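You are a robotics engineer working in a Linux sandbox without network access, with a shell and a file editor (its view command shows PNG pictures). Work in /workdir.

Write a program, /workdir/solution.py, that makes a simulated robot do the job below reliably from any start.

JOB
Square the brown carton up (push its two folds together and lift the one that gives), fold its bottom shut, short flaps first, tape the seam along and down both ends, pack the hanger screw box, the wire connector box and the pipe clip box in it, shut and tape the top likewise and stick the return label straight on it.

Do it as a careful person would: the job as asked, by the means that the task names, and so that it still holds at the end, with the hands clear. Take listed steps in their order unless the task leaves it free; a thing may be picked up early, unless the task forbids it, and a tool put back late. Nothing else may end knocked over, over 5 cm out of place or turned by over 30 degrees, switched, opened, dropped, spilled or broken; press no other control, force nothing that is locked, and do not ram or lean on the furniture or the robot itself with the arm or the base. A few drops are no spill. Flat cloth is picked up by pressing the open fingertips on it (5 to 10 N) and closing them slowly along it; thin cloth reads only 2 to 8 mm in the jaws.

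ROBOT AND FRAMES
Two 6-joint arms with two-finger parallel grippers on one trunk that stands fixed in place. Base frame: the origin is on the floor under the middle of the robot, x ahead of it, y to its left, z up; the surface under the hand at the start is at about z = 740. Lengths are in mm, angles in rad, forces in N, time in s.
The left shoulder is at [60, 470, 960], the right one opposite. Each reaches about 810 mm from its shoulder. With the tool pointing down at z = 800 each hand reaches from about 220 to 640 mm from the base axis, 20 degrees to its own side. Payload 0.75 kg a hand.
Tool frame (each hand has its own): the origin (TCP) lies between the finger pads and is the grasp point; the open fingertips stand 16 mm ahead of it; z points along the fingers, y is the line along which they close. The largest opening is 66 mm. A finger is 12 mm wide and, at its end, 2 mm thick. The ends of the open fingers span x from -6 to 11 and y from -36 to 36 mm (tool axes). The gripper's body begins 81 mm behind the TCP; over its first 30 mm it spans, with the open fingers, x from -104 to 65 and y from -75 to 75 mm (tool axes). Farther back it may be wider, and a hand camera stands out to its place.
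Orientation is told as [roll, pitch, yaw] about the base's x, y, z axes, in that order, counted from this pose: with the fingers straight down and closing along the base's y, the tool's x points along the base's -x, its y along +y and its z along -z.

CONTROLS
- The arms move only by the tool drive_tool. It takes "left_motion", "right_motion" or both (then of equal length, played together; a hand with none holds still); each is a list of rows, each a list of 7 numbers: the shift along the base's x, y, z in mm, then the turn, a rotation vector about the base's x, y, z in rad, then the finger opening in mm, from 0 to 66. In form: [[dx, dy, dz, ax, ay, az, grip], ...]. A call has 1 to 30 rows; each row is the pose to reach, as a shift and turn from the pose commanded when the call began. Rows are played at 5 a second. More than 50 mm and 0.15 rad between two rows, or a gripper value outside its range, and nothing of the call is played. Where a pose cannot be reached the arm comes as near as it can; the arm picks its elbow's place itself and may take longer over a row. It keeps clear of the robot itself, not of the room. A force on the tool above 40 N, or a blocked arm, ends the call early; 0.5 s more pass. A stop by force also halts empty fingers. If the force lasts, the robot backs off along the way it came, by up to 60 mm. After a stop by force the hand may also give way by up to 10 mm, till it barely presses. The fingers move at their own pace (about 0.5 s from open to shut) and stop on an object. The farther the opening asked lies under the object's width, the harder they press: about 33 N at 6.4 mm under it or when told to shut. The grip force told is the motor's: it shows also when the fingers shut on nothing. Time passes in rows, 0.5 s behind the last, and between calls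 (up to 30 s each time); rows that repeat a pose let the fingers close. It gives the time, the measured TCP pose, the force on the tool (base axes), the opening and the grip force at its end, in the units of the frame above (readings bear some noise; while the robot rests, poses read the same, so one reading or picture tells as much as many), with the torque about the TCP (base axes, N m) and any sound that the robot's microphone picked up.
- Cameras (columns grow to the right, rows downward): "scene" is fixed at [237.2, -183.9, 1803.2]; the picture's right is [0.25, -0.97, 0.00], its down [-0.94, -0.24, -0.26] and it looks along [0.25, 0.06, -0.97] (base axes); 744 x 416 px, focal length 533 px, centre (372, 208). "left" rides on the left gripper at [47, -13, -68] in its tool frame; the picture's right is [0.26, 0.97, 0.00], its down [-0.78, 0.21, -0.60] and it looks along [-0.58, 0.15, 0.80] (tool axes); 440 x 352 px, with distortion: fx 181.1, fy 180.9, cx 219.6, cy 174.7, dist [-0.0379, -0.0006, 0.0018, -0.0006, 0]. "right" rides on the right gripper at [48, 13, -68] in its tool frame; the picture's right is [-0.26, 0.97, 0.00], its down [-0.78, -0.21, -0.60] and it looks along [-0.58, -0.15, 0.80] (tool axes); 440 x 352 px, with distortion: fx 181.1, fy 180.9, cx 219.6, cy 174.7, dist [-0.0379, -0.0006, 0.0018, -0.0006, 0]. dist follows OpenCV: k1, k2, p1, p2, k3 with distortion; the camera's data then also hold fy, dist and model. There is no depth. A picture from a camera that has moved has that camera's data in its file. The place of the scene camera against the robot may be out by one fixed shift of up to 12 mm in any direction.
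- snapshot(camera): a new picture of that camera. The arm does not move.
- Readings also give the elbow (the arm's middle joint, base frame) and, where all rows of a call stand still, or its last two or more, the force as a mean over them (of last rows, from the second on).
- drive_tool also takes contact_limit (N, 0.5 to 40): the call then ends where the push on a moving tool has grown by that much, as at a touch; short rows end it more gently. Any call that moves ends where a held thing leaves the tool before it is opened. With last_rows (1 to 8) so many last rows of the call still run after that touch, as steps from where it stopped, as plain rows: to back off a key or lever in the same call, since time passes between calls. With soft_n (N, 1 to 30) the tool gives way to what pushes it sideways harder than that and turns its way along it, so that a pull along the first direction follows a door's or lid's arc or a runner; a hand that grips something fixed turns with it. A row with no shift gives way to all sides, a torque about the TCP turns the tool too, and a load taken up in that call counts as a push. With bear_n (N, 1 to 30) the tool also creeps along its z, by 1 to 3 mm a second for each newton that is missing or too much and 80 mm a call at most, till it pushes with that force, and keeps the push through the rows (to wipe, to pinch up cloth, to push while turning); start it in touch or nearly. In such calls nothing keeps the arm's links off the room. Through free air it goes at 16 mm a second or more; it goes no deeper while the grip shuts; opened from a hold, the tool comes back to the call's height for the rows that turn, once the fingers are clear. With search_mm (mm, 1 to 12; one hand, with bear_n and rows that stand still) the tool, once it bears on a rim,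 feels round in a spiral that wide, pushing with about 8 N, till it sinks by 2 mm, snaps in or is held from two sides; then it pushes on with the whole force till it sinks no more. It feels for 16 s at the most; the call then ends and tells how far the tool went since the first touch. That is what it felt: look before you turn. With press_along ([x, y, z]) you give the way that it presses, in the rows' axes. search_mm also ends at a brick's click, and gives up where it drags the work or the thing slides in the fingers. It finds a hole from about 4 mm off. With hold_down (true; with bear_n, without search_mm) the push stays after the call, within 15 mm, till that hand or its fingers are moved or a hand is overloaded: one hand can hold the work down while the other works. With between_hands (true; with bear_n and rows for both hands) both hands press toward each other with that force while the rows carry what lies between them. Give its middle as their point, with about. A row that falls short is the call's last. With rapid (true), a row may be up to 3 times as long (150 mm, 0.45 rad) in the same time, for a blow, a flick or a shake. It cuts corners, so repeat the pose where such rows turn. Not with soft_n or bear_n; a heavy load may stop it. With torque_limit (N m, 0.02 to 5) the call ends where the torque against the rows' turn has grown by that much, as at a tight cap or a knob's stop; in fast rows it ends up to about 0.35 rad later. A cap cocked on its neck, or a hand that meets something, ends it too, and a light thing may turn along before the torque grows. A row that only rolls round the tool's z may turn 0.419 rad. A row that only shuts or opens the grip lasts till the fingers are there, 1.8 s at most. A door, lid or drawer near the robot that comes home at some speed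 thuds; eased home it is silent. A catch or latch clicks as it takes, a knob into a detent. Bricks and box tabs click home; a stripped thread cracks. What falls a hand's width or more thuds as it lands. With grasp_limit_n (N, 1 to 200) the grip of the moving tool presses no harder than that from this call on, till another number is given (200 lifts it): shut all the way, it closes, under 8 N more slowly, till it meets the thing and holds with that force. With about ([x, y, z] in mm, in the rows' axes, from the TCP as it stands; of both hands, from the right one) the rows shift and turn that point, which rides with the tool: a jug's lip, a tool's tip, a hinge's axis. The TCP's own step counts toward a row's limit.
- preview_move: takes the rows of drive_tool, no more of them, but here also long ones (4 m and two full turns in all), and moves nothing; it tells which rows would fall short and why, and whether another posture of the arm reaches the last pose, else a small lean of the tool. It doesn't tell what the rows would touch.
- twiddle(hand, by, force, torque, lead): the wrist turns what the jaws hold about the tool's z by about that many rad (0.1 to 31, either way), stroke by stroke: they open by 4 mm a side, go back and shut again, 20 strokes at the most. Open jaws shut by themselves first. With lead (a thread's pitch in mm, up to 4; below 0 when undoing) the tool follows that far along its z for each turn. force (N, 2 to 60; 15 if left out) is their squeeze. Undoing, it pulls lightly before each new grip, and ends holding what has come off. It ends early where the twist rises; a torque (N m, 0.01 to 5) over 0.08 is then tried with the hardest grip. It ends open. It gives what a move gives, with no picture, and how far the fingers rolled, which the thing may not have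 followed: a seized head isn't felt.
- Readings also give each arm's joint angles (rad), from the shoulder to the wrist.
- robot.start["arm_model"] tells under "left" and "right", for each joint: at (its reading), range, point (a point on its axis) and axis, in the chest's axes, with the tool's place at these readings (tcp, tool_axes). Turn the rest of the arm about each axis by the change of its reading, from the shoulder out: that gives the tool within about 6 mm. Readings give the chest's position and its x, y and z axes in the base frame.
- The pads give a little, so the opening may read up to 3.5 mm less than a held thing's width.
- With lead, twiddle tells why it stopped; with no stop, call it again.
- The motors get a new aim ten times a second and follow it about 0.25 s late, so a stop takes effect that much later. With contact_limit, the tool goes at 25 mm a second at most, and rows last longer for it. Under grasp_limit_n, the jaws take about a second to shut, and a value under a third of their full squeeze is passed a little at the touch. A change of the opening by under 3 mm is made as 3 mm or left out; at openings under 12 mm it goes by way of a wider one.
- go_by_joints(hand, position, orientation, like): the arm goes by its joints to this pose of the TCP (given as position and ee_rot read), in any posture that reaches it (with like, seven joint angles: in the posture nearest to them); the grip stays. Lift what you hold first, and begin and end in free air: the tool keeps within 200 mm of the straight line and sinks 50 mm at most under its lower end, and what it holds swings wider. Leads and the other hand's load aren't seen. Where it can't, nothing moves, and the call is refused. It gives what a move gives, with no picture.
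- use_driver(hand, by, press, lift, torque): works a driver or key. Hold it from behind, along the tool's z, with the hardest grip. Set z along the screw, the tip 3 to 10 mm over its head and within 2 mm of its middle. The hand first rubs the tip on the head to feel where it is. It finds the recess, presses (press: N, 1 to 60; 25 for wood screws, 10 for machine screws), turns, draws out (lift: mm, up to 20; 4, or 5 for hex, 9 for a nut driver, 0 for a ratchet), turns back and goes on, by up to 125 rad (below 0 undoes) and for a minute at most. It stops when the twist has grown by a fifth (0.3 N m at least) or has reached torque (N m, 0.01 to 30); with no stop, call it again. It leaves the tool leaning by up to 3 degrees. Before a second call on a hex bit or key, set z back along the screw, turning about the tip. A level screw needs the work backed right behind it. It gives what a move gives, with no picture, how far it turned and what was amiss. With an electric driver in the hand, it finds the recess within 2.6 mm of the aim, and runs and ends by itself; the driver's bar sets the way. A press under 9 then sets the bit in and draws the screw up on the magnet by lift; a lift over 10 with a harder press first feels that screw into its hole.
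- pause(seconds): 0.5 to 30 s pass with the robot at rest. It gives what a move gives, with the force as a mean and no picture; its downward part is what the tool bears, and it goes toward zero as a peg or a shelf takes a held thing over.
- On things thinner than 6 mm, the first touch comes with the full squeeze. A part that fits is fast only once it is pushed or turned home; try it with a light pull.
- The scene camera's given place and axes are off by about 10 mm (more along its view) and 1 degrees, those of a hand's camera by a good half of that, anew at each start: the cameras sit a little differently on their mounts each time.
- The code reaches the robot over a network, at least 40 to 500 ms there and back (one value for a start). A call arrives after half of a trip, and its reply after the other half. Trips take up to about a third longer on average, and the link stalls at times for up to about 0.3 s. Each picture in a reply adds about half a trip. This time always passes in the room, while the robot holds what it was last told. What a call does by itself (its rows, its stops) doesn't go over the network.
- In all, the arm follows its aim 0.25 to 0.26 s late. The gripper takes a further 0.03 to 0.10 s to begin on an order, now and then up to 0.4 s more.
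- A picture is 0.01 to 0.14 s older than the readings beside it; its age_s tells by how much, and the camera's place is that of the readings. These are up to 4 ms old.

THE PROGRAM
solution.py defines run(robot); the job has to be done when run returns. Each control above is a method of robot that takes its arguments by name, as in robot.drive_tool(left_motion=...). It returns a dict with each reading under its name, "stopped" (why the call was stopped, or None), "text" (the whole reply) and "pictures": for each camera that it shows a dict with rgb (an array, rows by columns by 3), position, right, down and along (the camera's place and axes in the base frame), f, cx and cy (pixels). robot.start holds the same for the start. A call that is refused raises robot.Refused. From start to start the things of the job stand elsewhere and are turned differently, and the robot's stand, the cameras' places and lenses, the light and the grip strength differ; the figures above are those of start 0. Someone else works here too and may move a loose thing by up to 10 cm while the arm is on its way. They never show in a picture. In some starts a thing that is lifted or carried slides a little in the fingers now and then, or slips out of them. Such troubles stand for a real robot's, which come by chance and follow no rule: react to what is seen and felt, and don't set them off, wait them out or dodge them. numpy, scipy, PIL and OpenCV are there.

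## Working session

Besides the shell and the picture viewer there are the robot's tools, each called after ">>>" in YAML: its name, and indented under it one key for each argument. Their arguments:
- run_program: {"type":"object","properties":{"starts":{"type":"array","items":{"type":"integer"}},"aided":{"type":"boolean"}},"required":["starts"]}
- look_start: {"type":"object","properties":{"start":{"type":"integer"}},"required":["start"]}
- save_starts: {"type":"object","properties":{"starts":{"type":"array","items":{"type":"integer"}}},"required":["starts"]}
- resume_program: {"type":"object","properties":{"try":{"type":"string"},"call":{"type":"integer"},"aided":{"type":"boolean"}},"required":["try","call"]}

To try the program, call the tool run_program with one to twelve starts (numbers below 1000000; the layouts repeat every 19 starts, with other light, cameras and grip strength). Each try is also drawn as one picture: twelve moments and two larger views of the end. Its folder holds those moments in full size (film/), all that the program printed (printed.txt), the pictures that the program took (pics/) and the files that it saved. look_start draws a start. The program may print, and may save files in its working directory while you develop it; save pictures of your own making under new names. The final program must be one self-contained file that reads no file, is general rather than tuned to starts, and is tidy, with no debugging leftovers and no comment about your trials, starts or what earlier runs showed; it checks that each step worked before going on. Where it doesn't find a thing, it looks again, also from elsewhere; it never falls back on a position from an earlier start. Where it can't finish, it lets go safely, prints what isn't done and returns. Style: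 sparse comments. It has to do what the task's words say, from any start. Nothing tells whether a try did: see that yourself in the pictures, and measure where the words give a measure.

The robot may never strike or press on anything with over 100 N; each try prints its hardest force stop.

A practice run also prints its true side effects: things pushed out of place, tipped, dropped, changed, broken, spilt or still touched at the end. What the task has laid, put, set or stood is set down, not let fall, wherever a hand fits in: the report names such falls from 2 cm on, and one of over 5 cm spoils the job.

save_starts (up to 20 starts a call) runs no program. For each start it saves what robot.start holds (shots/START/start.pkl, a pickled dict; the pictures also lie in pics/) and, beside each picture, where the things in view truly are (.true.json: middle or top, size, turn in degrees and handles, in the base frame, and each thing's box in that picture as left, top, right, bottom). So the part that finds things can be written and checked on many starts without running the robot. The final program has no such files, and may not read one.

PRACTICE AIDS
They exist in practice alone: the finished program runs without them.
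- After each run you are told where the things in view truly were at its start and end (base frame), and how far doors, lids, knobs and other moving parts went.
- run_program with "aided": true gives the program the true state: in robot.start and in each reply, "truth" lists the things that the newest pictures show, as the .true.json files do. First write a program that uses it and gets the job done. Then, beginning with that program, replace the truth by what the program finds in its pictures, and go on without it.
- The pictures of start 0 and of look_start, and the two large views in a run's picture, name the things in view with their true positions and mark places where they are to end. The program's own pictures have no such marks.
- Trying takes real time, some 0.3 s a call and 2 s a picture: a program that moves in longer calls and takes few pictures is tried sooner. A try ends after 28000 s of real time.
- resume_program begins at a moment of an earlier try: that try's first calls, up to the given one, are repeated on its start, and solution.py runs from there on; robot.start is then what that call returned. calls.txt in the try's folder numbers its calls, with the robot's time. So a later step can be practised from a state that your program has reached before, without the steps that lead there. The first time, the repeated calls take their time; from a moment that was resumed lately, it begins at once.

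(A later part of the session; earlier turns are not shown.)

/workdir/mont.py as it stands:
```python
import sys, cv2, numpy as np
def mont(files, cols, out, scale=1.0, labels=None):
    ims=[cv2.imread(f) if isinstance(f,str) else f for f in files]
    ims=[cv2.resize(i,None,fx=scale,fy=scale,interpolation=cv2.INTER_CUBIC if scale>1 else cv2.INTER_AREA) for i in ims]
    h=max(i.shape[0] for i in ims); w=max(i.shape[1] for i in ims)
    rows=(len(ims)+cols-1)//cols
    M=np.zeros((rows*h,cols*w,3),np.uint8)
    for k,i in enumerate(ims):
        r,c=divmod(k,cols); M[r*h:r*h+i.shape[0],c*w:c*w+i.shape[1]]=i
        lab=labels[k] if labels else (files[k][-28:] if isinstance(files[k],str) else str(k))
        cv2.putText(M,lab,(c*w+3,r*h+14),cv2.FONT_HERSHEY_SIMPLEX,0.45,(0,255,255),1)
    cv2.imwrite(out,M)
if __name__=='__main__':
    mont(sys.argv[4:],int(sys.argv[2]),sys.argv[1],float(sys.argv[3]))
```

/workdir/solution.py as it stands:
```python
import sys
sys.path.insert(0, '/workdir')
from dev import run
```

>>> run_program:
  starts: [1034,84,21,216,221,42]
  aided: true

```text
start 1034: the program ran to its end; ended at 2646 s after 1519 calls; force stops 0; side effects: rt label on the floor; picture: runs/158_start1034/film.png
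truly, at the start (base frame, mm): brown carton middle [449.0, -309.0, 742.0], turned -79.0 degrees; hanger screw box middle [378.0, 168.0, 760.0], turned -101.0 degrees; brown carton inside top [405.0, -318.0, 828.0], turned -79.0 degrees; wire connector box middle [445.0, 16.0, 760.0], turned -90.0 degrees; pipe clip box middle [391.0, -130.0, 758.0], turned -4.0 degrees; return label middle [531.0, -9.0, 815.0], turned -96.0 degrees; brown carton left bottom flap middle [353.0, -292.0, 749.0], turned to 0.0 degrees (shut 90.0, open 0.0); brown carton front bottom flap middle [357.0, -327.0, 742.0], turned to 0.0 degrees (shut 90.0, open 0.0); brown carton left wall middle [442.0, -274.0, 749.0], turned to 2.0 degrees (shut 90.0, open 0.0); brown carton back bottom flap middle [390.0, -494.0, 752.0], turned to 0.0 degrees (shut 90.0, open 0.0); brown carton back wall middle [482.0, -475.0, 752.0], turned to 178.0 degrees (shut 90.0, open 0.0); brown carton right bottom flap middle [401.0, -527.0, 745.0], turned to -0.0 degrees (shut 90.0, open 0.0); brown carton left top flap middle [530.0, -256.0, 749.0], turned to 0.0 degrees (shut 90.0, open 0.0); brown carton front top flap middle [541.0, -290.0, 742.0], turned to 0.0 degrees (shut 90.0, open 0.0); brown carton back top flap middle [574.0, -457.0, 752.0], turned to 0.0 degrees (shut 90.0, open 0.0); label feeder middle [557.0, -11.0, 777.0], turned -96.0 degrees
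truly, at the end (base frame, mm): brown carton middle [520.0, -47.0, 792.0], turned -91.0 degrees; brown carton inside top [433.0, -46.0, 748.0], turned -91.0 degrees; return label middle [284.0, 260.0, 0.0], turned -165.0 degrees
truly, parts that move: brown carton left bottom flap turns from 90 (shut) to 0 (open) degrees: 0 at the start, -0.1 to 162.9 on the way, 89.7 at the end; brown carton front bottom flap turns from 90 (shut) to 0 (open) degrees: 0 at the start, -1.5 to 90.4 on the way, 90 at the end; brown carton left wall turns from 90 (shut) to 0 (open) degrees: 2 at the start, 2 to 135 on the way, 87.8 at the end; brown carton back bottom flap turns from 90 (shut) to 0 (open) degrees: 0 at the start, -1.6 to 90.4 on the way, 90.1 at the end; brown carton back wall turns from 90 (shut) to 0 (open) degrees: 178 at the start, 45 to 178 on the way, 92.2 at the end; brown carton right bottom flap turns from 90 (shut) to 0 (open) degrees: -0 at the start, -0 to 162.5 on the way, 89.8 at the end; brown carton left top flap turns from 90 (shut) to 0 (open) degrees: 0 at the start, -0.5 to 161.9 on the way, 96.2 at the end; brown carton front top flap turns from 90 (shut) to 0 (open) degrees: 0 at the start, -42.7 to 90.3 on the way, 90.1 at the end

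start 84: the program ran to its end; ended at 2733 s after 1274 calls; force stops 0; side effects: none; picture: runs/158_start84/film.png
truly, at the start (base frame, mm): brown carton middle [449.0, -309.0, 742.0], turned -79.0 degrees; hanger screw box middle [378.0, 168.0, 760.0], turned -101.0 degrees; brown carton inside top [405.0, -318.0, 828.0], turned -79.0 degrees; wire connector box middle [445.0, 16.0, 760.0], turned -90.0 degrees; pipe clip box middle [391.0, -130.0, 758.0], turned -4.0 degrees; return label middle [531.0, -9.0, 815.0], turned -96.0 degrees; brown carton left bottom flap middle [353.0, -292.0, 749.0], turned to 0.0 degrees (shut 90.0, open 0.0); brown carton front bottom flap middle [357.0, -327.0, 742.0], turned to 0.0 degrees (shut 90.0, open 0.0); brown carton left wall middle [442.0, -274.0, 749.0], turned to 2.0 degrees (shut 90.0, open 0.0); label feeder middle [557.0, -11.0, 777.0], turned -96.0 degrees; brown carton back bottom flap middle [390.0, -494.0, 752.0], turned to 0.0 degrees (shut 90.0, open 0.0); brown carton back wall middle [482.0, -475.0, 752.0], turned to 178.0 degrees (shut 90.0, open 0.0); brown carton left top flap middle [530.0, -256.0, 749.0], turned to 0.0 degrees (shut 90.0, open 0.0); brown carton right bottom flap middle [401.0, -527.0, 745.0], turned to -0.0 degrees (shut 90.0, open 0.0); brown carton front top flap middle [541.0, -290.0, 742.0], turned to 0.0 degrees (shut 90.0, open 0.0); brown carton right wall middle [489.0, -510.0, 745.0], turned to 2.0 degrees (shut 90.0, open 0.0)
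truly, at the end (base frame, mm): brown carton middle [514.0, 210.0, 792.0], turned -87.0 degrees; brown carton inside top [427.0, 205.0, 748.0], turned -87.0 degrees; return label middle [526.0, -4.0, 815.0], turned -80.0 degrees; brown carton left top flap middle [424.0, 282.0, 833.0], turned to 97.5 degrees (shut 90.0, open 0.0); brown carton left wall middle [420.0, 325.0, 792.0], turned to 88.9 degrees (shut 90.0, open 0.0); brown carton back top flap middle [384.0, 199.0, 843.0], turned to 90.2 degrees (shut 90.0, open 0.0); brown carton front top flap middle [471.0, 207.0, 843.0], turned to 90.2 degrees (shut 90.0, open 0.0); brown carton back wall middle [341.0, 197.0, 792.0], turned to 91.1 degrees (shut 90.0, open 0.0); brown carton right top flap middle [431.0, 125.0, 839.0], turned to 90.0 degrees (shut 90.0, open 0.0); red tape gun middle [529.0, -718.0, 769.0], turned 26.0 degrees
truly, parts that move: brown carton left bottom flap turns from 90 (shut) to 0 (open) degrees: 0 at the start, -0.1 to 162.8 on the way, 89.7 at the end; brown carton front bottom flap turns from 90 (shut) to 0 (open) degrees: 0 at the start, -0.2 to 90.6 on the way, 90 at the end; brown carton left wall turns from 90 (shut) to 0 (open) degrees: 2 at the start, 2 to 135 on the way, 88.9 at the end; brown carton back bottom flap turns from 90 (shut) to 0 (open) degrees: 0 at the start, -1.2 to 90.6 on the way, 90 at the end; brown carton back wall turns from 90 (shut) to 0 (open) degrees: 178 at the start, 45 to 178 on the way, 91.1 at the end; brown carton left top flap turns from 90 (shut) to 0 (open) degrees: 0 at the start, -1.3 to 162.8 on the way, 97.5 at the end; brown carton right bottom flap turns from 90 (shut) to 0 (open) degrees: -0 at the start, -0 to 162.4 on the way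, 89.8 at the end; brown carton front top flap turns from 90 (shut) to 0 (open) degrees: 0 at the start, -45.6 to 90.3 on the way, 90.2 at the end

start 21: the program ran to its end; ended at 490 s after 225 calls; force stops 0; side effects: none; picture: runs/158_start21/film.png
truly, at the start (base frame, mm): brown carton middle [447.0, -212.0, 742.0], turned -95.0 degrees; hanger screw box middle [294.0, -19.0, 760.0], turned 108.0 degrees; brown carton inside top [402.0, -208.0, 828.0], turned -95.0 degrees; wire connector box middle [452.0, 189.0, 760.0], turned 29.0 degrees; pipe clip box middle [400.0, 37.0, 758.0], turned -53.0 degrees; return label middle [582.0, 50.0, 815.0], turned -126.0 degrees; brown carton left bottom flap middle [360.0, -169.0, 749.0], turned to 0.0 degrees (shut 90.0, open 0.0); brown carton front bottom flap middle [353.0, -204.0, 742.0], turned to 0.0 degrees (shut 90.0, open 0.0); brown carton left wall middle [450.0, -177.0, 749.0], turned to 2.0 degrees (shut 90.0, open 0.0); brown carton back bottom flap middle [339.0, -373.0, 752.0], turned to 0.0 degrees (shut 90.0, open 0.0); brown carton left top flap middle [539.0, -184.0, 749.0], turned to 0.0 degrees (shut 90.0, open 0.0); brown carton back wall middle [432.0, -381.0, 752.0], turned to 178.0 degrees (shut 90.0, open 0.0); brown carton front top flap middle [540.0, -220.0, 742.0], turned to 0.0 degrees (shut 90.0, open 0.0); brown carton right bottom flap middle [340.0, -409.0, 745.0], turned to -0.0 degrees (shut 90.0, open 0.0); brown carton right wall middle [429.0, -416.0, 745.0], turned to 2.0 degrees (shut 90.0, open 0.0); brown carton back top flap middle [526.0, -389.0, 752.0], turned to 0.0 degrees (shut 90.0, open 0.0)
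truly, at the end (base frame, mm): brown carton middle [354.0, -196.0, 742.0], turned -88.0 degrees; hanger screw box middle [572.0, 399.0, 760.0], turned -179.0 degrees; brown carton inside top [309.0, -197.0, 828.0], turned -88.0 degrees; pipe clip box middle [513.0, 293.0, 758.0], turned 2.0 degrees; return label middle [582.0, 50.0, 815.0], turned -126.0 degrees; brown carton back bottom flap middle [265.0, -368.0, 752.0], turned to 0.0 degrees (shut 90.0, open 0.0); brown carton right wall middle [360.0, -401.0, 745.0], turned to 2.0 degrees (shut 90.0, open 0.0); brown carton back wall middle [359.0, -365.0, 752.0], turned to 178.0 degrees (shut 90.0, open 0.0); red tape gun middle [515.0, -616.0, 769.0], turned 20.0 degrees; brown carton right top flap middle [450.0, -398.0, 745.0], turned to -0.0 degrees (shut 90.0, open 0.0); brown carton back top flap middle [453.0, -363.0, 752.0], turned to -0.0 degrees (shut 90.0, open 0.0)
truly, parts that move: brown carton left bottom flap turns from 90 (shut) to 0 (open) degrees: 0 at the start, 0 to 0 on the way, 0 at the end; brown carton front bottom flap turns from 90 (shut) to 0 (open) degrees: 0 at the start, 0 to 0 on the way, 0 at the end; brown carton left wall turns from 90 (shut) to 0 (open) degrees: 2 at the start, 2 to 2 on the way, 2 at the end; brown carton back bottom flap turns from 90 (shut) to 0 (open) degrees: 0 at the start, 0 to 0 on the way, 0 at the end; brown carton left top flap turns from 90 (shut) to 0 (open) degrees: 0 at the start, 0 to 0 on the way, 0 at the end; brown carton back wall turns from 90 (shut) to 0 (open) degrees: 178 at the start, 178 to 178 on the way, 178 at the end; brown carton front top flap turns from 90 (shut) to 0 (open) degrees: 0 at the start, 0 to 0 on the way, 0 at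 the end; brown carton right bottom flap turns from 90 (shut) to 0 (open) degrees: -0 at the start, -0 to -0 on the way, -0 at the end

start 216: the program ran to its end; ended at 1518 s after 914 calls; force stops 0; side effects: none; picture: runs/158_start216/film.png
truly, at the start (base frame, mm): brown carton middle [490.0, -387.0, 742.0], turned -72.0 degrees; hanger screw box middle [321.0, -33.0, 760.0], turned 163.0 degrees; brown carton inside top [448.0, -401.0, 828.0], turned -72.0 degrees; wire connector box middle [477.0, 54.0, 760.0], turned 143.0 degrees; pipe clip box middle [315.0, -216.0, 758.0], turned 151.0 degrees; return label middle [558.0, -148.0, 815.0], turned -107.0 degrees; brown carton left bottom flap middle [394.0, -382.0, 749.0], turned to 0.0 degrees (shut 90.0, open 0.0); brown carton front bottom flap middle [401.0, -416.0, 742.0], turned to 0.0 degrees (shut 90.0, open 0.0); brown carton left wall middle [479.0, -353.0, 749.0], turned to 2.0 degrees (shut 90.0, open 0.0); brown carton back bottom flap middle [455.0, -578.0, 752.0], turned to 0.0 degrees (shut 90.0, open 0.0); brown carton back wall middle [544.0, -548.0, 752.0], turned to 178.0 degrees (shut 90.0, open 0.0); brown carton left top flap middle [564.0, -325.0, 749.0], turned to 0.0 degrees (shut 90.0, open 0.0); brown carton front top flap middle [579.0, -357.0, 742.0], turned to 0.0 degrees (shut 90.0, open 0.0); label feeder middle [583.0, -156.0, 777.0], turned -107.0 degrees; brown carton back top flap middle [633.0, -518.0, 752.0], turned to 0.0 degrees (shut 90.0, open 0.0)
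truly, at the end (base frame, mm): brown carton middle [444.0, 89.0, 792.0], turned -91.0 degrees; brown carton inside top [357.0, 90.0, 748.0], turned -91.0 degrees; return label middle [313.0, 77.0, 845.0], turned 1.0 degrees; brown carton left wall middle [359.0, 210.0, 792.0], turned to 88.4 degrees (shut 90.0, open 0.0); brown carton left top flap middle [359.0, 167.0, 833.0], turned to 98.1 degrees (shut 90.0, open 0.0)
truly, parts that move: brown carton left bottom flap turns from 90 (shut) to 0 (open) degrees: 0 at the start, 0 to 162.5 on the way, 89.7 at the end; brown carton front bottom flap turns from 90 (shut) to 0 (open) degrees: 0 at the start, 0 to 90.4 on the way, 90 at the end; brown carton left wall turns from 90 (shut) to 0 (open) degrees: 2 at the start, 2 to 135 on the way, 88.4 at the end; brown carton back bottom flap turns from 90 (shut) to 0 (open) degrees: 0 at the start, 0 to 90.5 on the way, 90 at the end; brown carton back wall turns from 90 (shut) to 0 (open) degrees: 178 at the start, 45 to 178 on the way, 91.6 at the end; brown carton left top flap turns from 90 (shut) to 0 (open) degrees: 0 at the start, 0 to 162.6 on the way, 98.1 at the end; brown carton front top flap turns from 90 (shut) to 0 (open) degrees: 0 at the start, -45.6 to 90.3 on the way, 90.1 at the end; brown carton back top flap turns from 90 (shut) to 0 (open) degrees: 0 at the start, -1.9 to 90.5 on the way, 90.3 at the end

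start 221: the program ran to its end; ended at 1745 s after 1085 calls; force stops 0; side effects: none; picture: runs/158_start221/film.png
truly, at the start (base frame, mm): hanger screw box middle [371.0, 75.0, 760.0], turned 82.0 degrees; brown carton inside top [493.0, -273.0, 828.0], turned -103.0 degrees; wire connector box middle [473.0, 34.0, 760.0], turned -37.0 degrees; pipe clip box middle [483.0, -72.0, 758.0], turned 103.0 degrees; return label middle [570.0, -20.0, 815.0], turned -90.0 degrees; brown carton front bottom flap middle [445.0, -263.0, 742.0], turned to 0.0 degrees (shut 90.0, open 0.0); brown carton left bottom flap middle [457.0, -229.0, 749.0], turned to 0.0 degrees (shut 90.0, open 0.0); brown carton back bottom flap middle [408.0, -429.0, 752.0], turned to 0.0 degrees (shut 90.0, open 0.0); brown carton left wall middle [545.0, -249.0, 749.0], turned to 2.0 degrees (shut 90.0, open 0.0); brown carton back wall middle [500.0, -449.0, 752.0], turned to 178.0 degrees (shut 90.0, open 0.0); label feeder middle [596.0, -20.0, 777.0], turned -90.0 degrees; brown carton left top flap middle [632.0, -268.0, 749.0], turned to 0.0 degrees (shut 90.0, open 0.0); brown carton front top flap middle [629.0, -303.0, 742.0], turned to 0.0 degrees (shut 90.0, open 0.0); brown carton back top flap middle [592.0, -469.0, 752.0], turned to 0.0 degrees (shut 90.0, open 0.0)
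truly, at the end (base frame, mm): brown carton middle [516.0, 207.0, 792.0], turned -89.0 degrees; brown carton inside top [429.0, 206.0, 748.0], turned -89.0 degrees; return label middle [390.0, 205.0, 845.0], turned 0.0 degrees; brown carton left top flap middle [429.0, 282.0, 834.0], turned to 96.3 degrees (shut 90.0, open 0.0); brown carton left wall middle [427.0, 325.0, 792.0], turned to 88.2 degrees (shut 90.0, open 0.0); brown carton back top flap middle [385.0, 200.0, 843.0], turned to 90.2 degrees (shut 90.0, open 0.0); brown carton front top flap middle [472.0, 206.0, 843.0], turned to 90.1 degrees (shut 90.0, open 0.0); brown carton back wall middle [342.0, 199.0, 792.0], turned to 91.8 degrees (shut 90.0, open 0.0); red tape gun middle [497.0, -693.0, 769.0], turned 12.0 degrees; brown carton right top flap middle [429.0, 125.0, 839.0], turned to 90.0 degrees (shut 90.0, open 0.0)
truly, parts that move: brown carton front bottom flap turns from 90 (shut) to 0 (open) degrees: 0 at the start, 0 to 90.4 on the way, 90 at the end; brown carton left bottom flap turns from 90 (shut) to 0 (open) degrees: 0 at the start, -1.3 to 163 on the way, 89.7 at the end; brown carton back bottom flap turns from 90 (shut) to 0 (open) degrees: 0 at the start, 0 to 90.5 on the way, 90 at the end; brown carton left wall turns from 90 (shut) to 0 (open) degrees: 2 at the start, 2 to 135 on the way, 88.2 at the end; brown carton back wall turns from 90 (shut) to 0 (open) degrees: 178 at the start, 45 to 178 on the way, 91.8 at the end; brown carton left top flap turns from 90 (shut) to 0 (open) degrees: 0 at the start, 0 to 162.5 on the way, 96.3 at the end; brown carton front top flap turns from 90 (shut) to 0 (open) degrees: 0 at the start, -41.2 to 90.3 on the way, 90.1 at the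 end; brown carton back top flap turns from 90 (shut) to 0 (open) degrees: 0 at the start, -1.9 to 90.5 on the way, 90.2 at the end

start 42: the program ran to its end; ended at 1516 s after 1013 calls; force stops 1, the hardest at 40 N; side effects: none; picture: runs/158_start42/film.png
truly, at the start (base frame, mm): brown carton middle [452.0, -375.0, 742.0], turned -93.0 degrees; hanger screw box middle [348.0, 64.0, 760.0], turned 90.0 degrees; brown carton inside top [408.0, -372.0, 828.0], turned -93.0 degrees; wire connector box middle [610.0, -177.0, 760.0], turned 15.0 degrees; pipe clip box middle [464.0, -52.0, 758.0], turned -113.0 degrees; return label middle [587.0, -34.0, 815.0], turned -81.0 degrees; brown carton left bottom flap middle [364.0, -335.0, 749.0], turned to 0.0 degrees (shut 90.0, open 0.0); brown carton front bottom flap middle [358.0, -369.0, 742.0], turned to 0.0 degrees (shut 90.0, open 0.0); brown carton left wall middle [454.0, -340.0, 749.0], turned to 2.0 degrees (shut 90.0, open 0.0); brown carton back bottom flap middle [348.0, -539.0, 752.0], turned to 0.0 degrees (shut 90.0, open 0.0); brown carton back wall middle [442.0, -545.0, 752.0], turned to 178.0 degrees (shut 90.0, open 0.0); brown carton left top flap middle [544.0, -345.0, 749.0], turned to 0.0 degrees (shut 90.0, open 0.0); brown carton front top flap middle [546.0, -381.0, 742.0], turned to 0.0 degrees (shut 90.0, open 0.0); brown carton back top flap middle [536.0, -550.0, 752.0], turned to 0.0 degrees (shut 90.0, open 0.0)
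truly, at the end (base frame, mm): brown carton middle [488.0, 162.0, 792.0], turned -90.0 degrees; brown carton inside top [401.0, 161.0, 748.0], turned -90.0 degrees; return label middle [363.0, 139.0, 845.0], turned -1.0 degrees; brown carton left top flap middle [402.0, 237.0, 839.0], turned to 90.0 degrees (shut 90.0, open 0.0); brown carton left wall middle [401.0, 281.0, 792.0], turned to 88.1 degrees (shut 90.0, open 0.0); brown carton back top flap middle [358.0, 156.0, 843.0], turned to 90.2 degrees (shut 90.0, open 0.0); brown carton front top flap middle [445.0, 162.0, 843.0], turned to 90.1 degrees (shut 90.0, open 0.0); brown carton back wall middle [315.0, 155.0, 792.0], turned to 91.9 degrees (shut 90.0, open 0.0)
truly, parts that move: brown carton left bottom flap turns from 90 (shut) to 0 (open) degrees: 0 at the start, -0.1 to 163.1 on the way, 89.8 at the end; brown carton front bottom flap turns from 90 (shut) to 0 (open) degrees: 0 at the start, -1 to 90.5 on the way, 90 at the end; brown carton left wall turns from 90 (shut) to 0 (open) degrees: 2 at the start, 2 to 135 on the way, 88.1 at the end; brown carton back bottom flap turns from 90 (shut) to 0 (open) degrees: 0 at the start, -1 to 90.6 on the way, 90 at the end; brown carton back wall turns from 90 (shut) to 0 (open) degrees: 178 at the start, 45 to 178 on the way, 91.9 at the end; brown carton left top flap turns from 90 (shut) to 0 (open) degrees: 0 at the start, -0.2 to 130.2 on the way, 90 at the end; brown carton front top flap turns from 90 (shut) to 0 (open) degrees: 0 at the start, -41.2 to 90.3 on the way, 90.1 at the end; brown carton back top flap turns from 90 (shut) to 0 (open) degrees: 0 at the start, -1.5 to 90.3 on the way, 90.2 at the end
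```

```bash
cd /workdir; cp final_c.py solution.py; for s in 1034 84 21; do echo "=== $s"; grep "^==\|Trouble\|GAVE\|ALL DONE\|edges\|calibrated" runs/158_start$s/log.txt | cut -c1-130; done; for s in 216 221 42; do echo "=== $s"; grep "Trouble\|GAVE\|ALL DONE" runs/158_start$s/log.txt | cut -c1-130; done
```

```text
=== 1034
== 0 clear the table @call 0 pics 0 clock 0 real 0 cpu 0
calibrated 732 912 [47, 76, 102, 45, 30, 105, 79, 73, 99, 101, 60, 95] [ 0.9 -0.7  1.   0.5  0.4  0.3  0.2  0.7 -0.7  0.   0.8  1.
  edges (324,352) carton (445,-308,744) 102 label (527,-7,815) -6 gun (527,-717,740) 25 ['(373,168)', '(440,15)', '(386,-129)']
== 1 square the carton up @call 113 pics 23 clock 214 real 211 cpu 25
== 2 shut and tape its bottom @call 206 pics 36 clock 398 real 413 cpu 35
== long @call 254 pics 40 clock 480 real 505 cpu 40
== tape @call 304 pics 42 clock 569 real 616 cpu 42
== strip1 @call 318 pics 47 clock 594 real 656 cpu 44
== pass1 @call 379 pics 82 clock 654 real 774 cpu 47
== strip2 @call 407 pics 90 clock 701 real 847 cpu 48
Trouble: the tape does not take.
== back @call 507 pics 131 clock 818 real 1051 cpu 51
== tape @call 551 pics 142 clock 904 real 1164 cpu 58
== strip2 @call 586 pics 154 clock 962 real 1239 cpu 61
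== pass2 @call 637 pics 179 clock 1026 real 1351 cpu 63
== back @call 662 pics 185 clock 1067 real 1406 cpu 64
== check @call 676 pics 188 clock 1095 real 1441 cpu 65
== 3 turn it over @call 686 pics 192 clock 1113 real 1458 cpu 66
== 4 open its top @call 710 pics 195 clock 1171 real 1532 cpu 69
== 5 pack the wire connector box @call 753 pics 199 clock 1254 real 1627 cpu 74
== 6 pack the pipe clip box @call 797 pics 204 clock 1336 real 1714 cpu 79
== 7 pack the hanger screw box @call 841 pics 209 clock 1417 real 1806 cpu 83
== 8 shut and tape its top @call 883 pics 214 clock 1496 real 1892 cpu 87
== long @call 930 pics 218 clock 1577 real 1997 cpu 91
== tape @call 975 pics 220 clock 1661 real 2141 cpu 93
== strip1 @call 989 pics 225 clock 1686 real 2192 cpu 94
== pass1 @call 1034 pics 250 clock 1733 real 2304 cpu 96
== strip2 @call 1062 pics 258 clock 1781 real 2370 cpu 97
== pass2 @call 1111 pics 282 clock 1843 real 2500 cpu 99
== back @call 1135 pics 288 clock 1884 real 2551 cpu 100
== check @call 1149 pics 291 clock 1913 real 2585 cpu 101
== 9 stick the label on @call 1159 pics 295 clock 1932 real 2602 cpu 102
== take @call 1184 pics 299 clock 1985 real 2667 cpu 108
== lay @call 1191 pics 300 clock 2004 real 2686 cpu 109
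Trouble: the label is not on the carton.
== take @call 1298 pics 326 clock 2197 real 2951 cpu 120
Trouble: the label was moved.
== take @call 1325 pics 332 clock 2245 real 2995 cpu 126
Trouble: an arm was stopped on its way.
== take @call 1346 pics 337 clock 2289 real 3034 cpu 131
Trouble: an arm was stopped on its way.
== take @call 1367 pics 342 clock 2332 real 3073 cpu 136
Trouble: an arm was stopped on its way.
== take @call 1388 pics 347 clock 2375 real 3113 cpu 141
Trouble: an arm was stopped on its way.
== take @call 1409 pics 352 clock 2418 real 3153 cpu 146
Trouble: an arm was stopped on its way.
== take @call 1430 pics 357 clock 2461 real 3193 cpu 151
Trouble: an arm was stopped on its way.
== take @call 1451 pics 362 clock 2504 real 3235 cpu 156
Trouble: an arm was stopped on its way.
== take @call 1472 pics 367 clock 2546 real 3274 cpu 161
Trouble: an arm was stopped on its way.
== take @call 1493 pics 372 clock 2589 real 3311 cpu 165
Trouble: an arm was stopped on its way.
== take @call 1514 pics 377 clock 2632 real 3351 cpu 170
Trouble: an arm was stopped on its way.
GAVE UP
== end @call 1519 pics 377 clock 2646 real 3362 cpu 170
=== 84
== 0 clear the table @call 0 pics 0 clock 0 real 0 cpu 0
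calibrated 502 632 [8, 53, 25, 23, 19, 77, 58, 63, 67, 69, 72, 98] [-0.3  0.3  0.8  1.2  0.1  0.9  0.1  0.2 -0.2 -0.   0.8  1.3  2
  edges (322,352) carton (445,-307,744) 102 label (528,-8,815) -6 gun (528,-716,740) 24 ['(374,168)', '(441,15)', '(383,-126)']
== 1 square the carton up @call 127 pics 29 clock 298 real 282 cpu 38
== 2 shut and tape its bottom @call 270 pics 58 clock 607 real 621 cpu 58
== long @call 318 pics 62 clock 704 real 729 cpu 63
== tape @call 368 pics 64 clock 805 real 862 cpu 65
== strip1 @call 382 pics 69 clock 835 real 909 cpu 67
== pass1 @call 443 pics 104 clock 916 real 1063 cpu 70
== strip2 @call 471 pics 112 clock 972 real 1136 cpu 71
== pass2 @call 525 pics 138 clock 1056 real 1278 cpu 74
== back @call 549 pics 144 clock 1103 real 1340 cpu 75
== check @call 563 pics 147 clock 1137 real 1379 cpu 76
== 3 turn it over @call 573 pics 151 clock 1158 real 1399 cpu 77
== 4 open its top @call 597 pics 154 clock 1223 real 1483 cpu 80
== 5 pack the wire connector box @call 640 pics 158 clock 1318 real 1590 cpu 85
== 6 pack the pipe clip box @call 687 pics 164 clock 1418 real 1698 cpu 90
== 7 pack the hanger screw box @call 733 pics 170 clock 1516 real 1810 cpu 96
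== 8 shut and tape its top @call 779 pics 176 clock 1614 real 1918 cpu 101
== long @call 828 pics 181 clock 1713 real 2053 cpu 105
== tape @call 873 pics 183 clock 1810 real 2214 cpu 107
== strip1 @call 887 pics 188 clock 1840 real 2270 cpu 109
== pass1 @call 930 pics 212 clock 1899 real 2406 cpu 110
== strip2 @call 958 pics 220 clock 1956 real 2482 cpu 111
== pass2 @call 1010 pics 246 clock 2038 real 2641 cpu 114
== back @call 1033 pics 252 clock 2086 real 2707 cpu 115
== check @call 1047 pics 255 clock 2120 real 2748 cpu 116
== 9 stick the label on @call 1057 pics 259 clock 2142 real 2767 cpu 117
== take @call 1084 pics 264 clock 2209 real 2863 cpu 125
Trouble: the label was moved.
== take @call 1100 pics 267 clock 2250 real 2901 cpu 131
Trouble: the label was moved.
== take @call 1117 pics 270 clock 2296 real 2942 cpu 137
Trouble: the label was moved.
== take @call 1134 pics 273 clock 2341 real 2982 cpu 144
Trouble: the label was moved.
== take @call 1150 pics 276 clock 2386 real 3022 cpu 150
Trouble: the label was moved.
== take @call 1166 pics 279 clock 2431 real 3062 cpu 157
Trouble: the label was moved.
== take @call 1182 pics 282 clock 2476 real 3103 cpu 164
Trouble: the label was moved.
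== take @call 1198 pics 285 clock 2521 real 3143 cpu 170
Trouble: the label was moved.
== take @call 1214 pics 288 clock 2565 real 3185 cpu 177
Trouble: the label was moved.
== take @call 1231 pics 291 clock 2611 real 3227 cpu 183
Trouble: the label was moved.
== take @call 1248 pics 294 clock 2657 real 3269 cpu 189
Trouble: the label was moved.
== take @call 1264 pics 297 clock 2701 real 3308 cpu 195
Trouble: the label was moved.
GAVE UP
== end @call 1274 pics 298 clock 2733 real 3332 cpu 196
=== 21
== 0 clear the table @call 0 pics 0 clock 0 real 0 cpu 0
calibrated 515 657 [72, 73, 55, 49, 39, 63, 10, 37, 78, 80, 65, 36] [-0.9  0.3 -1.2  0.8 -0.4 -1.9  0.   0.6 -0.5 -1.3 -1.1 -1.8 -
  edges (318,442) carton (442,-222,744) 84 label (582,34,815) -35 gun (507,-622,740) 21 ['(294,-26)', '(455,175)', '(401,29)']
== 1 square the carton up @call 101 pics 28 clock 225 real 223 cpu 39
Trouble: the carton was moved.
Trouble: the carton was moved.
Trouble: the carton was moved.
Trouble: the carton was moved.
Trouble: the carton was moved.
Trouble: the carton was moved.
Trouble: the carton was moved.
Trouble: the carton was moved.
Trouble: the carton was moved.
Trouble: the carton was moved.
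Trouble: the carton was moved.
Trouble: the carton was moved.
GAVE UP
== end @call 225 pics 57 clock 490 real 444 cpu 64
=== 216
ALL DONE
=== 221
Trouble: the carton would not square up.
Trouble: the tape gun slipped from the fingers.
ALL DONE
=== 42
Trouble: a short flap stands up.
Trouble: the carton is not where it stood.
Trouble: the carton is not where it stood.
Trouble: the carton is not where it stood.
Trouble: the carton is not where it stood.
Trouble: the carton is not where it stood.
Trouble: the carton is not where it stood.
Trouble: the carton is not where it stood.
Trouble: the carton is not where it stood.
Trouble: the carton is not where it stood.
Trouble: the carton is not where it stood.
Trouble: the carton is not where it stood.
Trouble: the carton is not where it stood.
GAVE UP
```

```bash
cd /workdir; for s in 1034 84; do echo "=== $s"; sed -n '/stick the label on/,$p' runs/158_start$s/log.txt | grep -v "^#" | cut -c1-130 | head -60; done; echo === 21;  sed -n '/square the carton/,$p' runs/158_start21/log.txt | grep -v "^#" | cut -c1-130 | head -40
```

```text
=== 1034
== 9 stick the label on @call 1159 pics 295 clock 1932 real 2602 cpu 102
  standing (369,8,793) 87 moved (-1,-1) err ? l90 r95 f90 b90 []
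   share 0.68 [526.5  -7.7  -6.6]
right 0 90 [410. 230.   0.] 80
base {'left': (0, False), 'right': (0, True)}
span 249.2 [array([124.2,  12.3,   1.1]), array([-124.8,   10.2,   -8.5])]
  standing (408,234,793) 80 moved (-2,4) err (-2,5,0) l90/97 r95/90 f90/90 b90/90 [87.8]
SLIDE from (369,8,793) 87 to (410,230,793) 80
  standing (408,231,793) 79 moved (-0,-2) err (-4,1,0) l90/96 r95/90 f90/90 b90/90 [87.8]
== take @call 1184 pics 299 clock 1985 real 2667 cpu 108
   share 0.67 [526.6  -7.9  -7.1]
== lay @call 1191 pics 300 clock 2004 real 2686 cpu 109
  standing (407,232,793) 79 moved (-0,1) err (-5,2,0) l90/96 r95/90 f90/90 b90/90 [87.8]
nearer 1
  standing (409,233,793) 79 moved (2,1) err (-3,3,-0) l90/96 r95/90 f90/90 b90/90 [87.8]
   hover (8,-43,112) yaw 1 tilt 32 []
   label share 0.43 [-16.2  -3.7  61.7]
   hover (0,-25,90) yaw -13 tilt 33 []
   label share 1.44 [-17.5  26.6 -25.4]
   hover (12,-63,109) yaw -11 tilt 33 []
   label share 1.57 [11.6 48.7 -8.6]
   45 (8,-98,107) yaw -2 tilt 31 []
   25 (3,-96,69) yaw -2 tilt 20 []
   10 (2,-97,62) yaw -2 tilt 11 []
   pressed (1,-96,60) yaw -2 tilt 7 []
   drawn (-1,-96,53) yaw -1 tilt 3 []
  standing (408,232,793) 79 moved (1,0) err (-4,2,0) l90/96 r95/90 f90/90 b90/90 [87.8]
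   share -0.22 [368.7 292.1  80. ]
   share 0.01 [404.7 280.7  94.9]
Trouble: the label is not on the carton.

  standing (408,232,793) 79 moved (0,-0) err (-4,2,0) l90/96 r95/90 f90/90 b90/90 [87.8]
  standing (408,233,793) 79 moved (0,1) err (-4,3,-0) l90/96 r95/90 f90/90 b90/90 [87.8]
   share -0.22 [346.2 174.6  79.6]
   share 0.01 [404.9 282.7  95.4]
   share 0.55 [616.8 397.5  86.8]
left -30 90 [420. -50.   0.] 90
base {'left': (0, False), 'right': (0, False)}
span 248.4 [array([135.1,   1.7,  -7.9]), array([-113.1,    7.3,    0.3])]
fit 285
  standing (428,-32,793) 90 moved (8,18) err (-5,22,2) l90/96 r95/90 f90/90 b90/90 [87.8]
fit 328
  standing (424,-51,793) 89 moved (-4,-19) err (-6,22,2) l90/96 r95/90 f90/90 b90/90 [87.8]
SLIDE from (408,233,793) 79 to (420,-50,793) 90
  standing (420,-71,793) 88 moved (-4,-20) err ? l90 r95 f90 b90 []
base {'left': (0, False), 'right': (0, False)}
span 248.0 [array([125.6,  11.4,  -1.8]), array([-122.3,    5.4,   -1.3])]
fit 807
  standing (428,-49,793) 90 moved (8,1) err (-3,2,-0) l90/96 r95/90 f90/90 b90/90 [87.8]
SLIDE from (420,-71,793) 88 to (420,-50,793) 90
  standing (428,-49,793) 89 moved (1,0) err ? l90 r95 f90 b90 []
== take @call 1298 pics 326 clock 2197 real 2951 cpu 120
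   share 0.67 [267.7 422.5 -56.7]
Trouble: the label was moved.

  standing (429,-47,793) 90 moved (1,1) err ? l90 r95 f90 b90 []
  standing (428,-49,793) 90 moved (-1,-1) err ? l90 r95 f90 b90 []
   share -0.21 [ 375.5 -113.4   89.6]
   share -0.19 [353.2 -75.3  73.3]
   share 0.64 [259.2 379.   32.5]
=== 84
== 9 stick the label on @call 1057 pics 259 clock 2142 real 2767 cpu 117
  standing (374,3,793) 92 moved (-0,1) err ? l88 r95 f90 b90 []
   share 0.67 [528.   -7.7  -6. ]
right 15 90 [385. 210.   0.] 90
base {'left': (0, True), 'right': (0, False)}
span 249.6 [array([126.5,  11.8, -10.4]), array([-123. ,    9.7,   -1.5])]
  standing (418,216,793) 91 moved (33,6) err (-5,5,0) l88/98 r95/90 f90/90 b90/90 [88.9]
  standing (410,208,793) 93 moved (-8,-8) err (-4,-1,0) l88/98 r95/90 f90/90 b90/90 [88.9]
SLIDE from (374,3,793) 92 to (385,210,793) 90
  standing (422,204,793) 93 moved (12,-3) err (-5,1,-0) l88/98 r95/90 f90/90 b90/90 [88.9]
== take @call 1084 pics 264 clock 2209 real 2863 cpu 125
   share 0.64 [ 303.7   74.8 -131. ]
Trouble: the label was moved.

  standing (423,203,793) 94 moved (1,-1) err (-5,-0,0) l88/98 r95/90 f90/90 b90/90 [88.9]
   share 0.59 [521.5  -2.5   7.9]
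right 0 90 [430. 220.   0.] 80
== take @call 1100 pics 267 clock 2250 real 2901 cpu 131
   share 0.64 [ 302.9   68.2 -121.6]
Trouble: the label was moved.

  standing (423,203,793) 93 moved (-0,-1) err (-5,-1,-0) l88/98 r95/90 f90/90 b90/90 [88.9]
   share 0.59 [521.5  -2.5   7.9]
right 0 90 [430. 220.   0.] 80
== take @call 1117 pics 270 clock 2296 real 2942 cpu 137
   share 0.64 [ 298.9   75.2 -131.8]
Trouble: the label was moved.

  standing (422,204,793) 93 moved (-0,2) err (-5,1,-1) l88/98 r95/90 f90/90 b90/90 [88.9]
   share 0.58 [524.3  -3.1   7.7]
right 0 90 [430. 220.   0.] 80
== take @call 1134 pics 273 clock 2341 real 2982 cpu 144
   share 0.64 [ 303.    72.3 -123.3]
Trouble: the label was moved.

  standing (422,204,793) 93 moved (-0,-1) err (-5,0,-0) l88/98 r95/90 f90/90 b90/90 [88.9]
   share 0.58 [524.1  -3.4   7.9]
right 0 90 [430. 220.   0.] 80
== take @call 1150 pics 276 clock 2386 real 3022 cpu 150
   share 0.64 [ 300.6   72.8 -124. ]
Trouble: the label was moved.

  standing (422,203,793) 93 moved (-0,-0) err (-6,-0,-0) l88/98 r95/90 f90/90 b90/90 [88.9]
   share 0.58 [521.3  -2.6   8. ]
right 0 90 [430. 220.   0.] 80
== take @call 1166 pics 279 clock 2431 real 3062 cpu 157
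   share 0.63 [ 300.2   66.4 -128.3]
Trouble: the label was moved.

  standing (422,205,793) 93 moved (0,2) err (-5,1,-1) l88/98 r95/90 f90/90 b90/90 [88.9]
   share 0.58 [524.1  -3.5   7.9]
right 0 90 [430. 220.   0.] 80
== take @call 1182 pics 282 clock 2476 real 3103 cpu 164
   share 0.63 [ 304.4   71.9 -133.8]
Trouble: the label was moved.

  standing (423,203,793) 93 moved (1,-1) err (-5,-0,-0) l88/98 r95/90 f90/90 b90/90 [88.9]
   share 0.59 [524.1  -3.4   7.9]
right 0 90 [430. 220.   0.] 80
== take @call 1198 pics 285 clock 2521 real 3143 cpu 170
=== 21
== 1 square the carton up @call 101 pics 28 clock 225 real 223 cpu 39
  lying (443,-222,744) 84 ang 2 [] err (-4,-11,-1)
flat [9883, 252, 323, 323]
  lying (443,-224,744) 84 ang 3 [2.0] err (-4,-12,-1)
  lying (387,-222,744) 88 ang 3 [2.0] err (-3,-12,-1)
  lying (359,-207,744) 90 ang 3 [2.0] err (-2,-11,-1)
  lying (358,-206,744) 90 ang 3 [2.0] err (-3,-10,-1)
DRAG -10 (365,-210,0) 88.1
  lying (417,-207,744) 89 ang 3 [] err (63,-11,-3)
flat [9631, 289, 462, 462]
  lying (352,-209,744) 91 ang 3 [2.0] err (-2,-13,-1)
Trouble: the carton was moved.

  lying (425,-209,744) 87 ang 3 [] err (71,-13,-5)
flat [5484, 233, 307, 308]
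  lying (353,-208,744) 91 ang 4 [2.0] err (-1,-13,-1)
Trouble: the carton was moved.

  lying (409,-207,744) 90 ang 3 [] err (55,-11,-2)
flat [9696, 200, 297, 297]
  lying (355,-209,744) 90 ang 3 [2.0] err (1,-14,-2)
Trouble: the carton was moved.

  lying (415,-206,744) 89 ang 2 [] err (61,-11,-3)
flat [8034, 206, 300, 301]
  lying (352,-208,744) 91 ang 3 [2.0] err (-2,-12,-1)
Trouble: the carton was moved.

  lying (422,-208,744) 85 ang 3 [] err (68,-12,-7)
flat [5695, 211, 305, 306]
  lying (352,-207,744) 91 ang 3 [2.0] err (-2,-12,-1)
Trouble: the carton was moved.

  lying (416,-207,744) 89 ang 3 [] err (62,-12,-3)
flat [8197, 212, 301, 302]
  lying (351,-206,744) 91 ang 2 [2.0] err (-3,-11,-1)
Trouble: the carton was moved.

  lying (418,-206,744) 89 ang 2 [] err (64,-11,-3)
flat [9187, 214, 303, 303]
```

```bash
cd /workdir; sed -n '/stick the label on/,$p' runs/158_start42/log.txt | grep -v "^#" | cut -c1-130 | head -36; ls runs/158_start42/p/*scene.png | tail -14 | tr '\n' ' '; echo; ls runs/158_start21/p/*.png | xargs -n1 basename | tr '\n' ' ' | cut -c1-900; ls runs/158_start1034/p/1[12]*.png | xargs -n1 basename | tr '\n' ' '; ls runs/158_start84/p/1[01]*.png | xargs -n1 basename | tr '\n' ' '; sed -n '/^def fit_held_label/,/^def find_gun/p' src/c_core.py
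```

```text
== 9 stick the label on @call 855 pics 232 clock 1310 real 1869 cpu 98
  standing (411,20,793) 88 moved (-2,-1) err ? l82 r95 f90 b90 []
   share 0.47 [587.7 -28.1   7.3]
right 15 90 [385. 160.   0.] 90
base {'left': (0, True), 'right': (0, False)}
span 253.5 [array([131.1,  15.5,  -2.3]), array([-122.4,   12.9,    1.2])]
  standing (425,164,793) 92 moved (40,4) err (-3,2,2) l82/90 r95/90 f90/90 b90/90 [88.1]
  standing (403,163,793) 92 moved (-22,-0) err (-1,2,1) l82/90 r95/90 f90/90 b90/90 [88.1]
SLIDE from (411,20,793) 88 to (385,160,793) 90
  standing (401,160,793) 91 moved (-2,-4) err (-1,2,1) l82/90 r95 f90/90 b90/90 [88.1]
== take @call 877 pics 237 clock 1352 real 1929 cpu 104
   share 0.46 [587.1 -28.2   7.3]
== lay @call 884 pics 238 clock 1370 real 1947 cpu 104
  standing (400,160,793) 91 moved (-1,1) err (-2,2,1) l82/90 r95/90 f90/90 b90/90 [88.1]
nearer 11
fit -366
  standing (400,160,793) 91 moved (0,0) err (-2,2,1) l82/90 r95/90 f90/90 b90/90 [88.1]
   hover (-6,-36,116) yaw 4 tilt 32 []
   label share 0.99 [-1.4  7.   4.8]
   hover (-7,-42,112) yaw 0 tilt 32 []
   label share 0.99 [-1.7  5.4 -1.1]
   45 (-6,-39,100) yaw 0 tilt 32 []
   25 (-11,-39,73) yaw 0 tilt 23 []
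   10 (-15,-39,64) yaw 0 tilt 12 []
   pressed (-18,-39,61) yaw -1 tilt 10 []
   drawn (-19,-39,54) yaw -1 tilt 5 []
fit 999
  standing (401,161,793) 92 moved (1,0) err (-1,3,2) l82/90 r95 f90/90 b90/90 [88.1]
   share 1.03 [361.4 142.7  89.6]
   dab (-19,-39,52) yaw -1 tilt 0 []
   dab (-19,-39,52) yaw -2 tilt 0 []
   dab (-19,-39,52) yaw -2 tilt 0 []
   dab (-19,-39,52) yaw -2 tilt 0 []
   dab (-19,-39,52) yaw -2 tilt 0 []
fit 900
  standing (401,161,793) 92 moved (0,0) err (-0,2,1) l82/90 r95 f90/90 b90/90 [88.1]
runs/158_start42/p/0956_scene.png runs/158_start42/p/0961_scene.png runs/158_start42/p/0962_scene.png runs/158_start42/p/0967_scene.png runs/158_start42/p/0972_scene.png runs/158_start42/p/0977_scene.png runs/158_start42/p/0978_scene.png runs/158_start42/p/0983_scene.png runs/158_start42/p/0988_scene.png runs/158_start42/p/0993_scene.png runs/158_start42/p/0998_scene.png runs/158_start42/p/1003_scene.png runs/158_start42/p/1008_scene.png runs/158_start42/p/1009_scene.png 
0003_scene.png 0005_left.png 0006_right.png 0008_left.png 0009_right.png 0011_left.png 0012_right.png 0014_left.png 0015_right.png 0017_left.png 0018_right.png 0020_left.png 0021_right.png 0024_scene.png 0027_left.png 0030_scene.png 0033_scene.png 0036_right.png 0039_left.png 0042_left.png 0045_left.png 0048_right.png 0051_left.png 0054_left.png 0057_right.png 0060_left.png 0073_left.png 0086_left.png 0103_scene.png 0106_scene.png 0110_scene.png 0112_scene.png 0114_scene.png 0119_scene.png 0122_scene.png 0128_scene.png 0131_scene.png 0137_scene.png 0140_scene.png 0146_scene.png 0149_scene.png 0155_scene.png 0158_scene.png 0164_scene.png 0167_scene.png 0173_scene.png 0176_scene.png 0182_scene.png 0185_scene.png 0191_scene.png 0194_scene.png 0200_scene.png 0203_scene.png 0209_scene.png 0212_scene.png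 0218_scene.png 0221_scene.png 
1101_scene.png 1103_scene.png 1105_scene.png 1107_scene.png 1109_scene.png 1111_scene.png 1120_left.png 1121_scene.png 1122_right.png 1129_right.png 1130_right.png 1133_right.png 1138_right.png 1139_scene.png 1148_right.png 1151_scene.png 1154_scene.png 1157_left.png 1158_right.png 1161_scene.png 1164_scene.png 1175_scene.png 1183_scene.png 1188_scene.png 1192_scene.png 1195_scene.png 1197_scene.png 1198_scene.png 1202_scene.png 1203_scene.png 1207_scene.png 1208_scene.png 1211_scene.png 1213_scene.png 1215_scene.png 1221_scene.png 1224_scene.png 1231_scene.png 1234_scene.png 1237_left.png 1244_scene.png 1247_scene.png 1250_scene.png 1253_left.png 1256_scene.png 1269_scene.png 1271_scene.png 1279_scene.png 1289_scene.png 1297_scene.png 1000_scene.png 1002_scene.png 1004_scene.png 1006_scene.png 1008_scene.png 1010_scene.png 1019_left.png 1020_scene.png 1021_right.png 1027_right.png 1028_right.png 1031_right.png 1036_right.png 1037_scene.png 1046_right.png 1049_scene.png 1052_scene.png 1055_left.png 1056_right.png 1059_scene.png 1062_scene.png 1073_scene.png 1075_scene.png 1083_scene.png 1088_scene.png 1095_scene.png 1098_scene.png 1105_scene.png 1112_scene.png 1115_scene.png 1122_scene.png 1129_scene.png 1132_scene.png 1138_scene.png 1145_scene.png 1148_scene.png 1154_scene.png 1161_scene.png 1164_scene.png 1170_scene.png 1177_scene.png 1180_scene.png 1186_scene.png 1193_scene.png 1196_scene.png def fit_held_label(view, tip, az):
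    """How the drooping label lies in the fingers: along, across and turned."""
    view = paint_view(view.facing(tip + 40 * heading(az), 300, 1.5))

    def faces(along, across, skew):
        k = Thing(Thing(tip, az).at(along, across), az + skew)
        return [(np.array([k.at(s * cos(DROOP), f * LABEL[1] / 2, -s * sin(DROOP)) for s, f in ((0, -1), (97, -1), (97, 1), (0, 1))]),
                 WHITE, True)]

    x = max((maximise(lambda x: view.score(faces(*x)), (0, 0, skew), (6, 6, 6), 10, 24) for skew in (-20, 0, 20)),
            key=lambda fit: fit[0])[1]
    log('   label share', '%.2f' % view.share(faces(*x)), x)
    return x if view.share(faces(*x)) > .3 else None


def find_gun(view):
```

```bash
cd /workdir; A=runs/158_start21/p; B=runs/158_start1034/p; C=runs/158_start84/p; D=runs/158_start42/p; python3 mont.py v/b.png 3 0.8 $A/0024_scene.png $A/0119_scene.png $A/0122_scene.png $B/1161_scene.png $B/1188_scene.png $B/1198_scene.png $C/1088_scene.png $D/0956_scene.png $D/0961_scene.png; sed -n '/stick the label on/,$p' runs/158_start42/log.txt | grep -v "^#" | cut -c1-130 | sed -n 37,56p; sed -n '/def persist/,/def clear_table/p' src/d_steps.py | head -60
```

```text
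Trouble: the carton is not where it stood.

fit 898
  standing (401,161,793) 92 moved (0,0) err (-0,2,1) l82/90 r95 f90/90 b90/90 [88.1]
Trouble: the carton is not where it stood.

fit 927
  standing (400,161,793) 91 moved (-1,0) err (-2,2,1) l82/90 r95 f90/90 b90/90 [88.1]
fit 877
  standing (400,161,793) 91 moved (0,0) err (-2,2,1) l82/90 r95 f90/90 b90/90 [88.1]
Trouble: the carton is not where it stood.

fit 862
  standing (400,161,793) 91 moved (0,0) err (-2,2,1) l82/90 r95 f90/90 b90/90 [88.1]
Trouble: the carton is not where it stood.

fit 857
  standing (400,161,793) 91 moved (0,0) err (-2,2,1) l82/90 r95 f90/90 b90/90 [88.1]
Trouble: the carton is not where it stood.

    def persist(self, step, *args):
        """Every step begins with a look, so after a mishap the hands let go and it is done again."""
        for self.attempt in range(12):
            try:
                if self.attempt:
                    self.release()
                step(*args)
                return True
            except Exception as trouble:
                print(f'Trouble: {trouble}.')
                log('' if isinstance(trouble, Failed) else __import__('traceback').format_exc()[-700:])
        return False

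    def give_up(self):
        """Let go of everything; what cannot be put back in its place is set down where it is."""
        if not self.persist(self.release):
            for hand in self.load:
                self.press(hand, 8, tries=8)
                self.grip(hand, 66)
                self.shift(hand, 100 * Z)

    def holds(self, hand):
        return self.jaws[hand] == 0 and self.opening(hand) > 12

    def check_load(self):
        for hand, thing in self.load.items():
            if not self.holds(hand):
                raise Failed(f'the {thing} slipped from the fingers')

    def release(self):
        """Take the hands off the work, and set down what they carry."""
        self.sync(*HANDS)
        self.load = {h: thing for h, thing in self.load.items() if self.holds(h)}
        empty = [h for h in HANDS if h not in self.load]
        for h in empty:
            if self.jaws[h] + 1.5 < self.opening(h):
                self.grip(h, min(66, self.opening(h) + 25))
        for h in self.load:
            self.lift(h, max(130, ON_BOTTOM + 230 - self.pose(h)[0][2]))
        if empty:
            self.withdraw(**{h: max(0, 1010 - self.tip(h)[2]) * Z - 25 * level(self.pose(h)[1][:, 2], 0) for h in empty})
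        for h, thing in list(self.load.items()):
            if thing in BOXES:
                self.put_box(h, thing, self.free_spot(thing, lambda box: self.parking(box) + norm(box.c - SHOULDER[h]) * (h == 'right')))
            else:
                self.put_gun_back()
            self.home(h)

    def obstacles(self, *but):
        return [self.feeder, *gun_parts(self.gun)] + [box for name, box in self.boxes.items() if name not in but]

    # ---- boxes

    def box_grasp(self, hand, name, packing=False, box=None):
        """The most upright reachable grasp across a box that keeps clear of the other things, or the one for packing."""
        box, others, best = box or self.boxes[name], self.obstacles(name), None
        tilts, leans, ahead = (0, 10, -10, 20, -20, 30, -30, 38, -38), (0, 6, -6, 12, -12), 0
        if packing:
            tilts, leans, ahead = [PACKING[name]['tilt']], [0], PACKING[name]['ahead']
        if packing or self.carton.c[2] == ON_BOTTOM:
```

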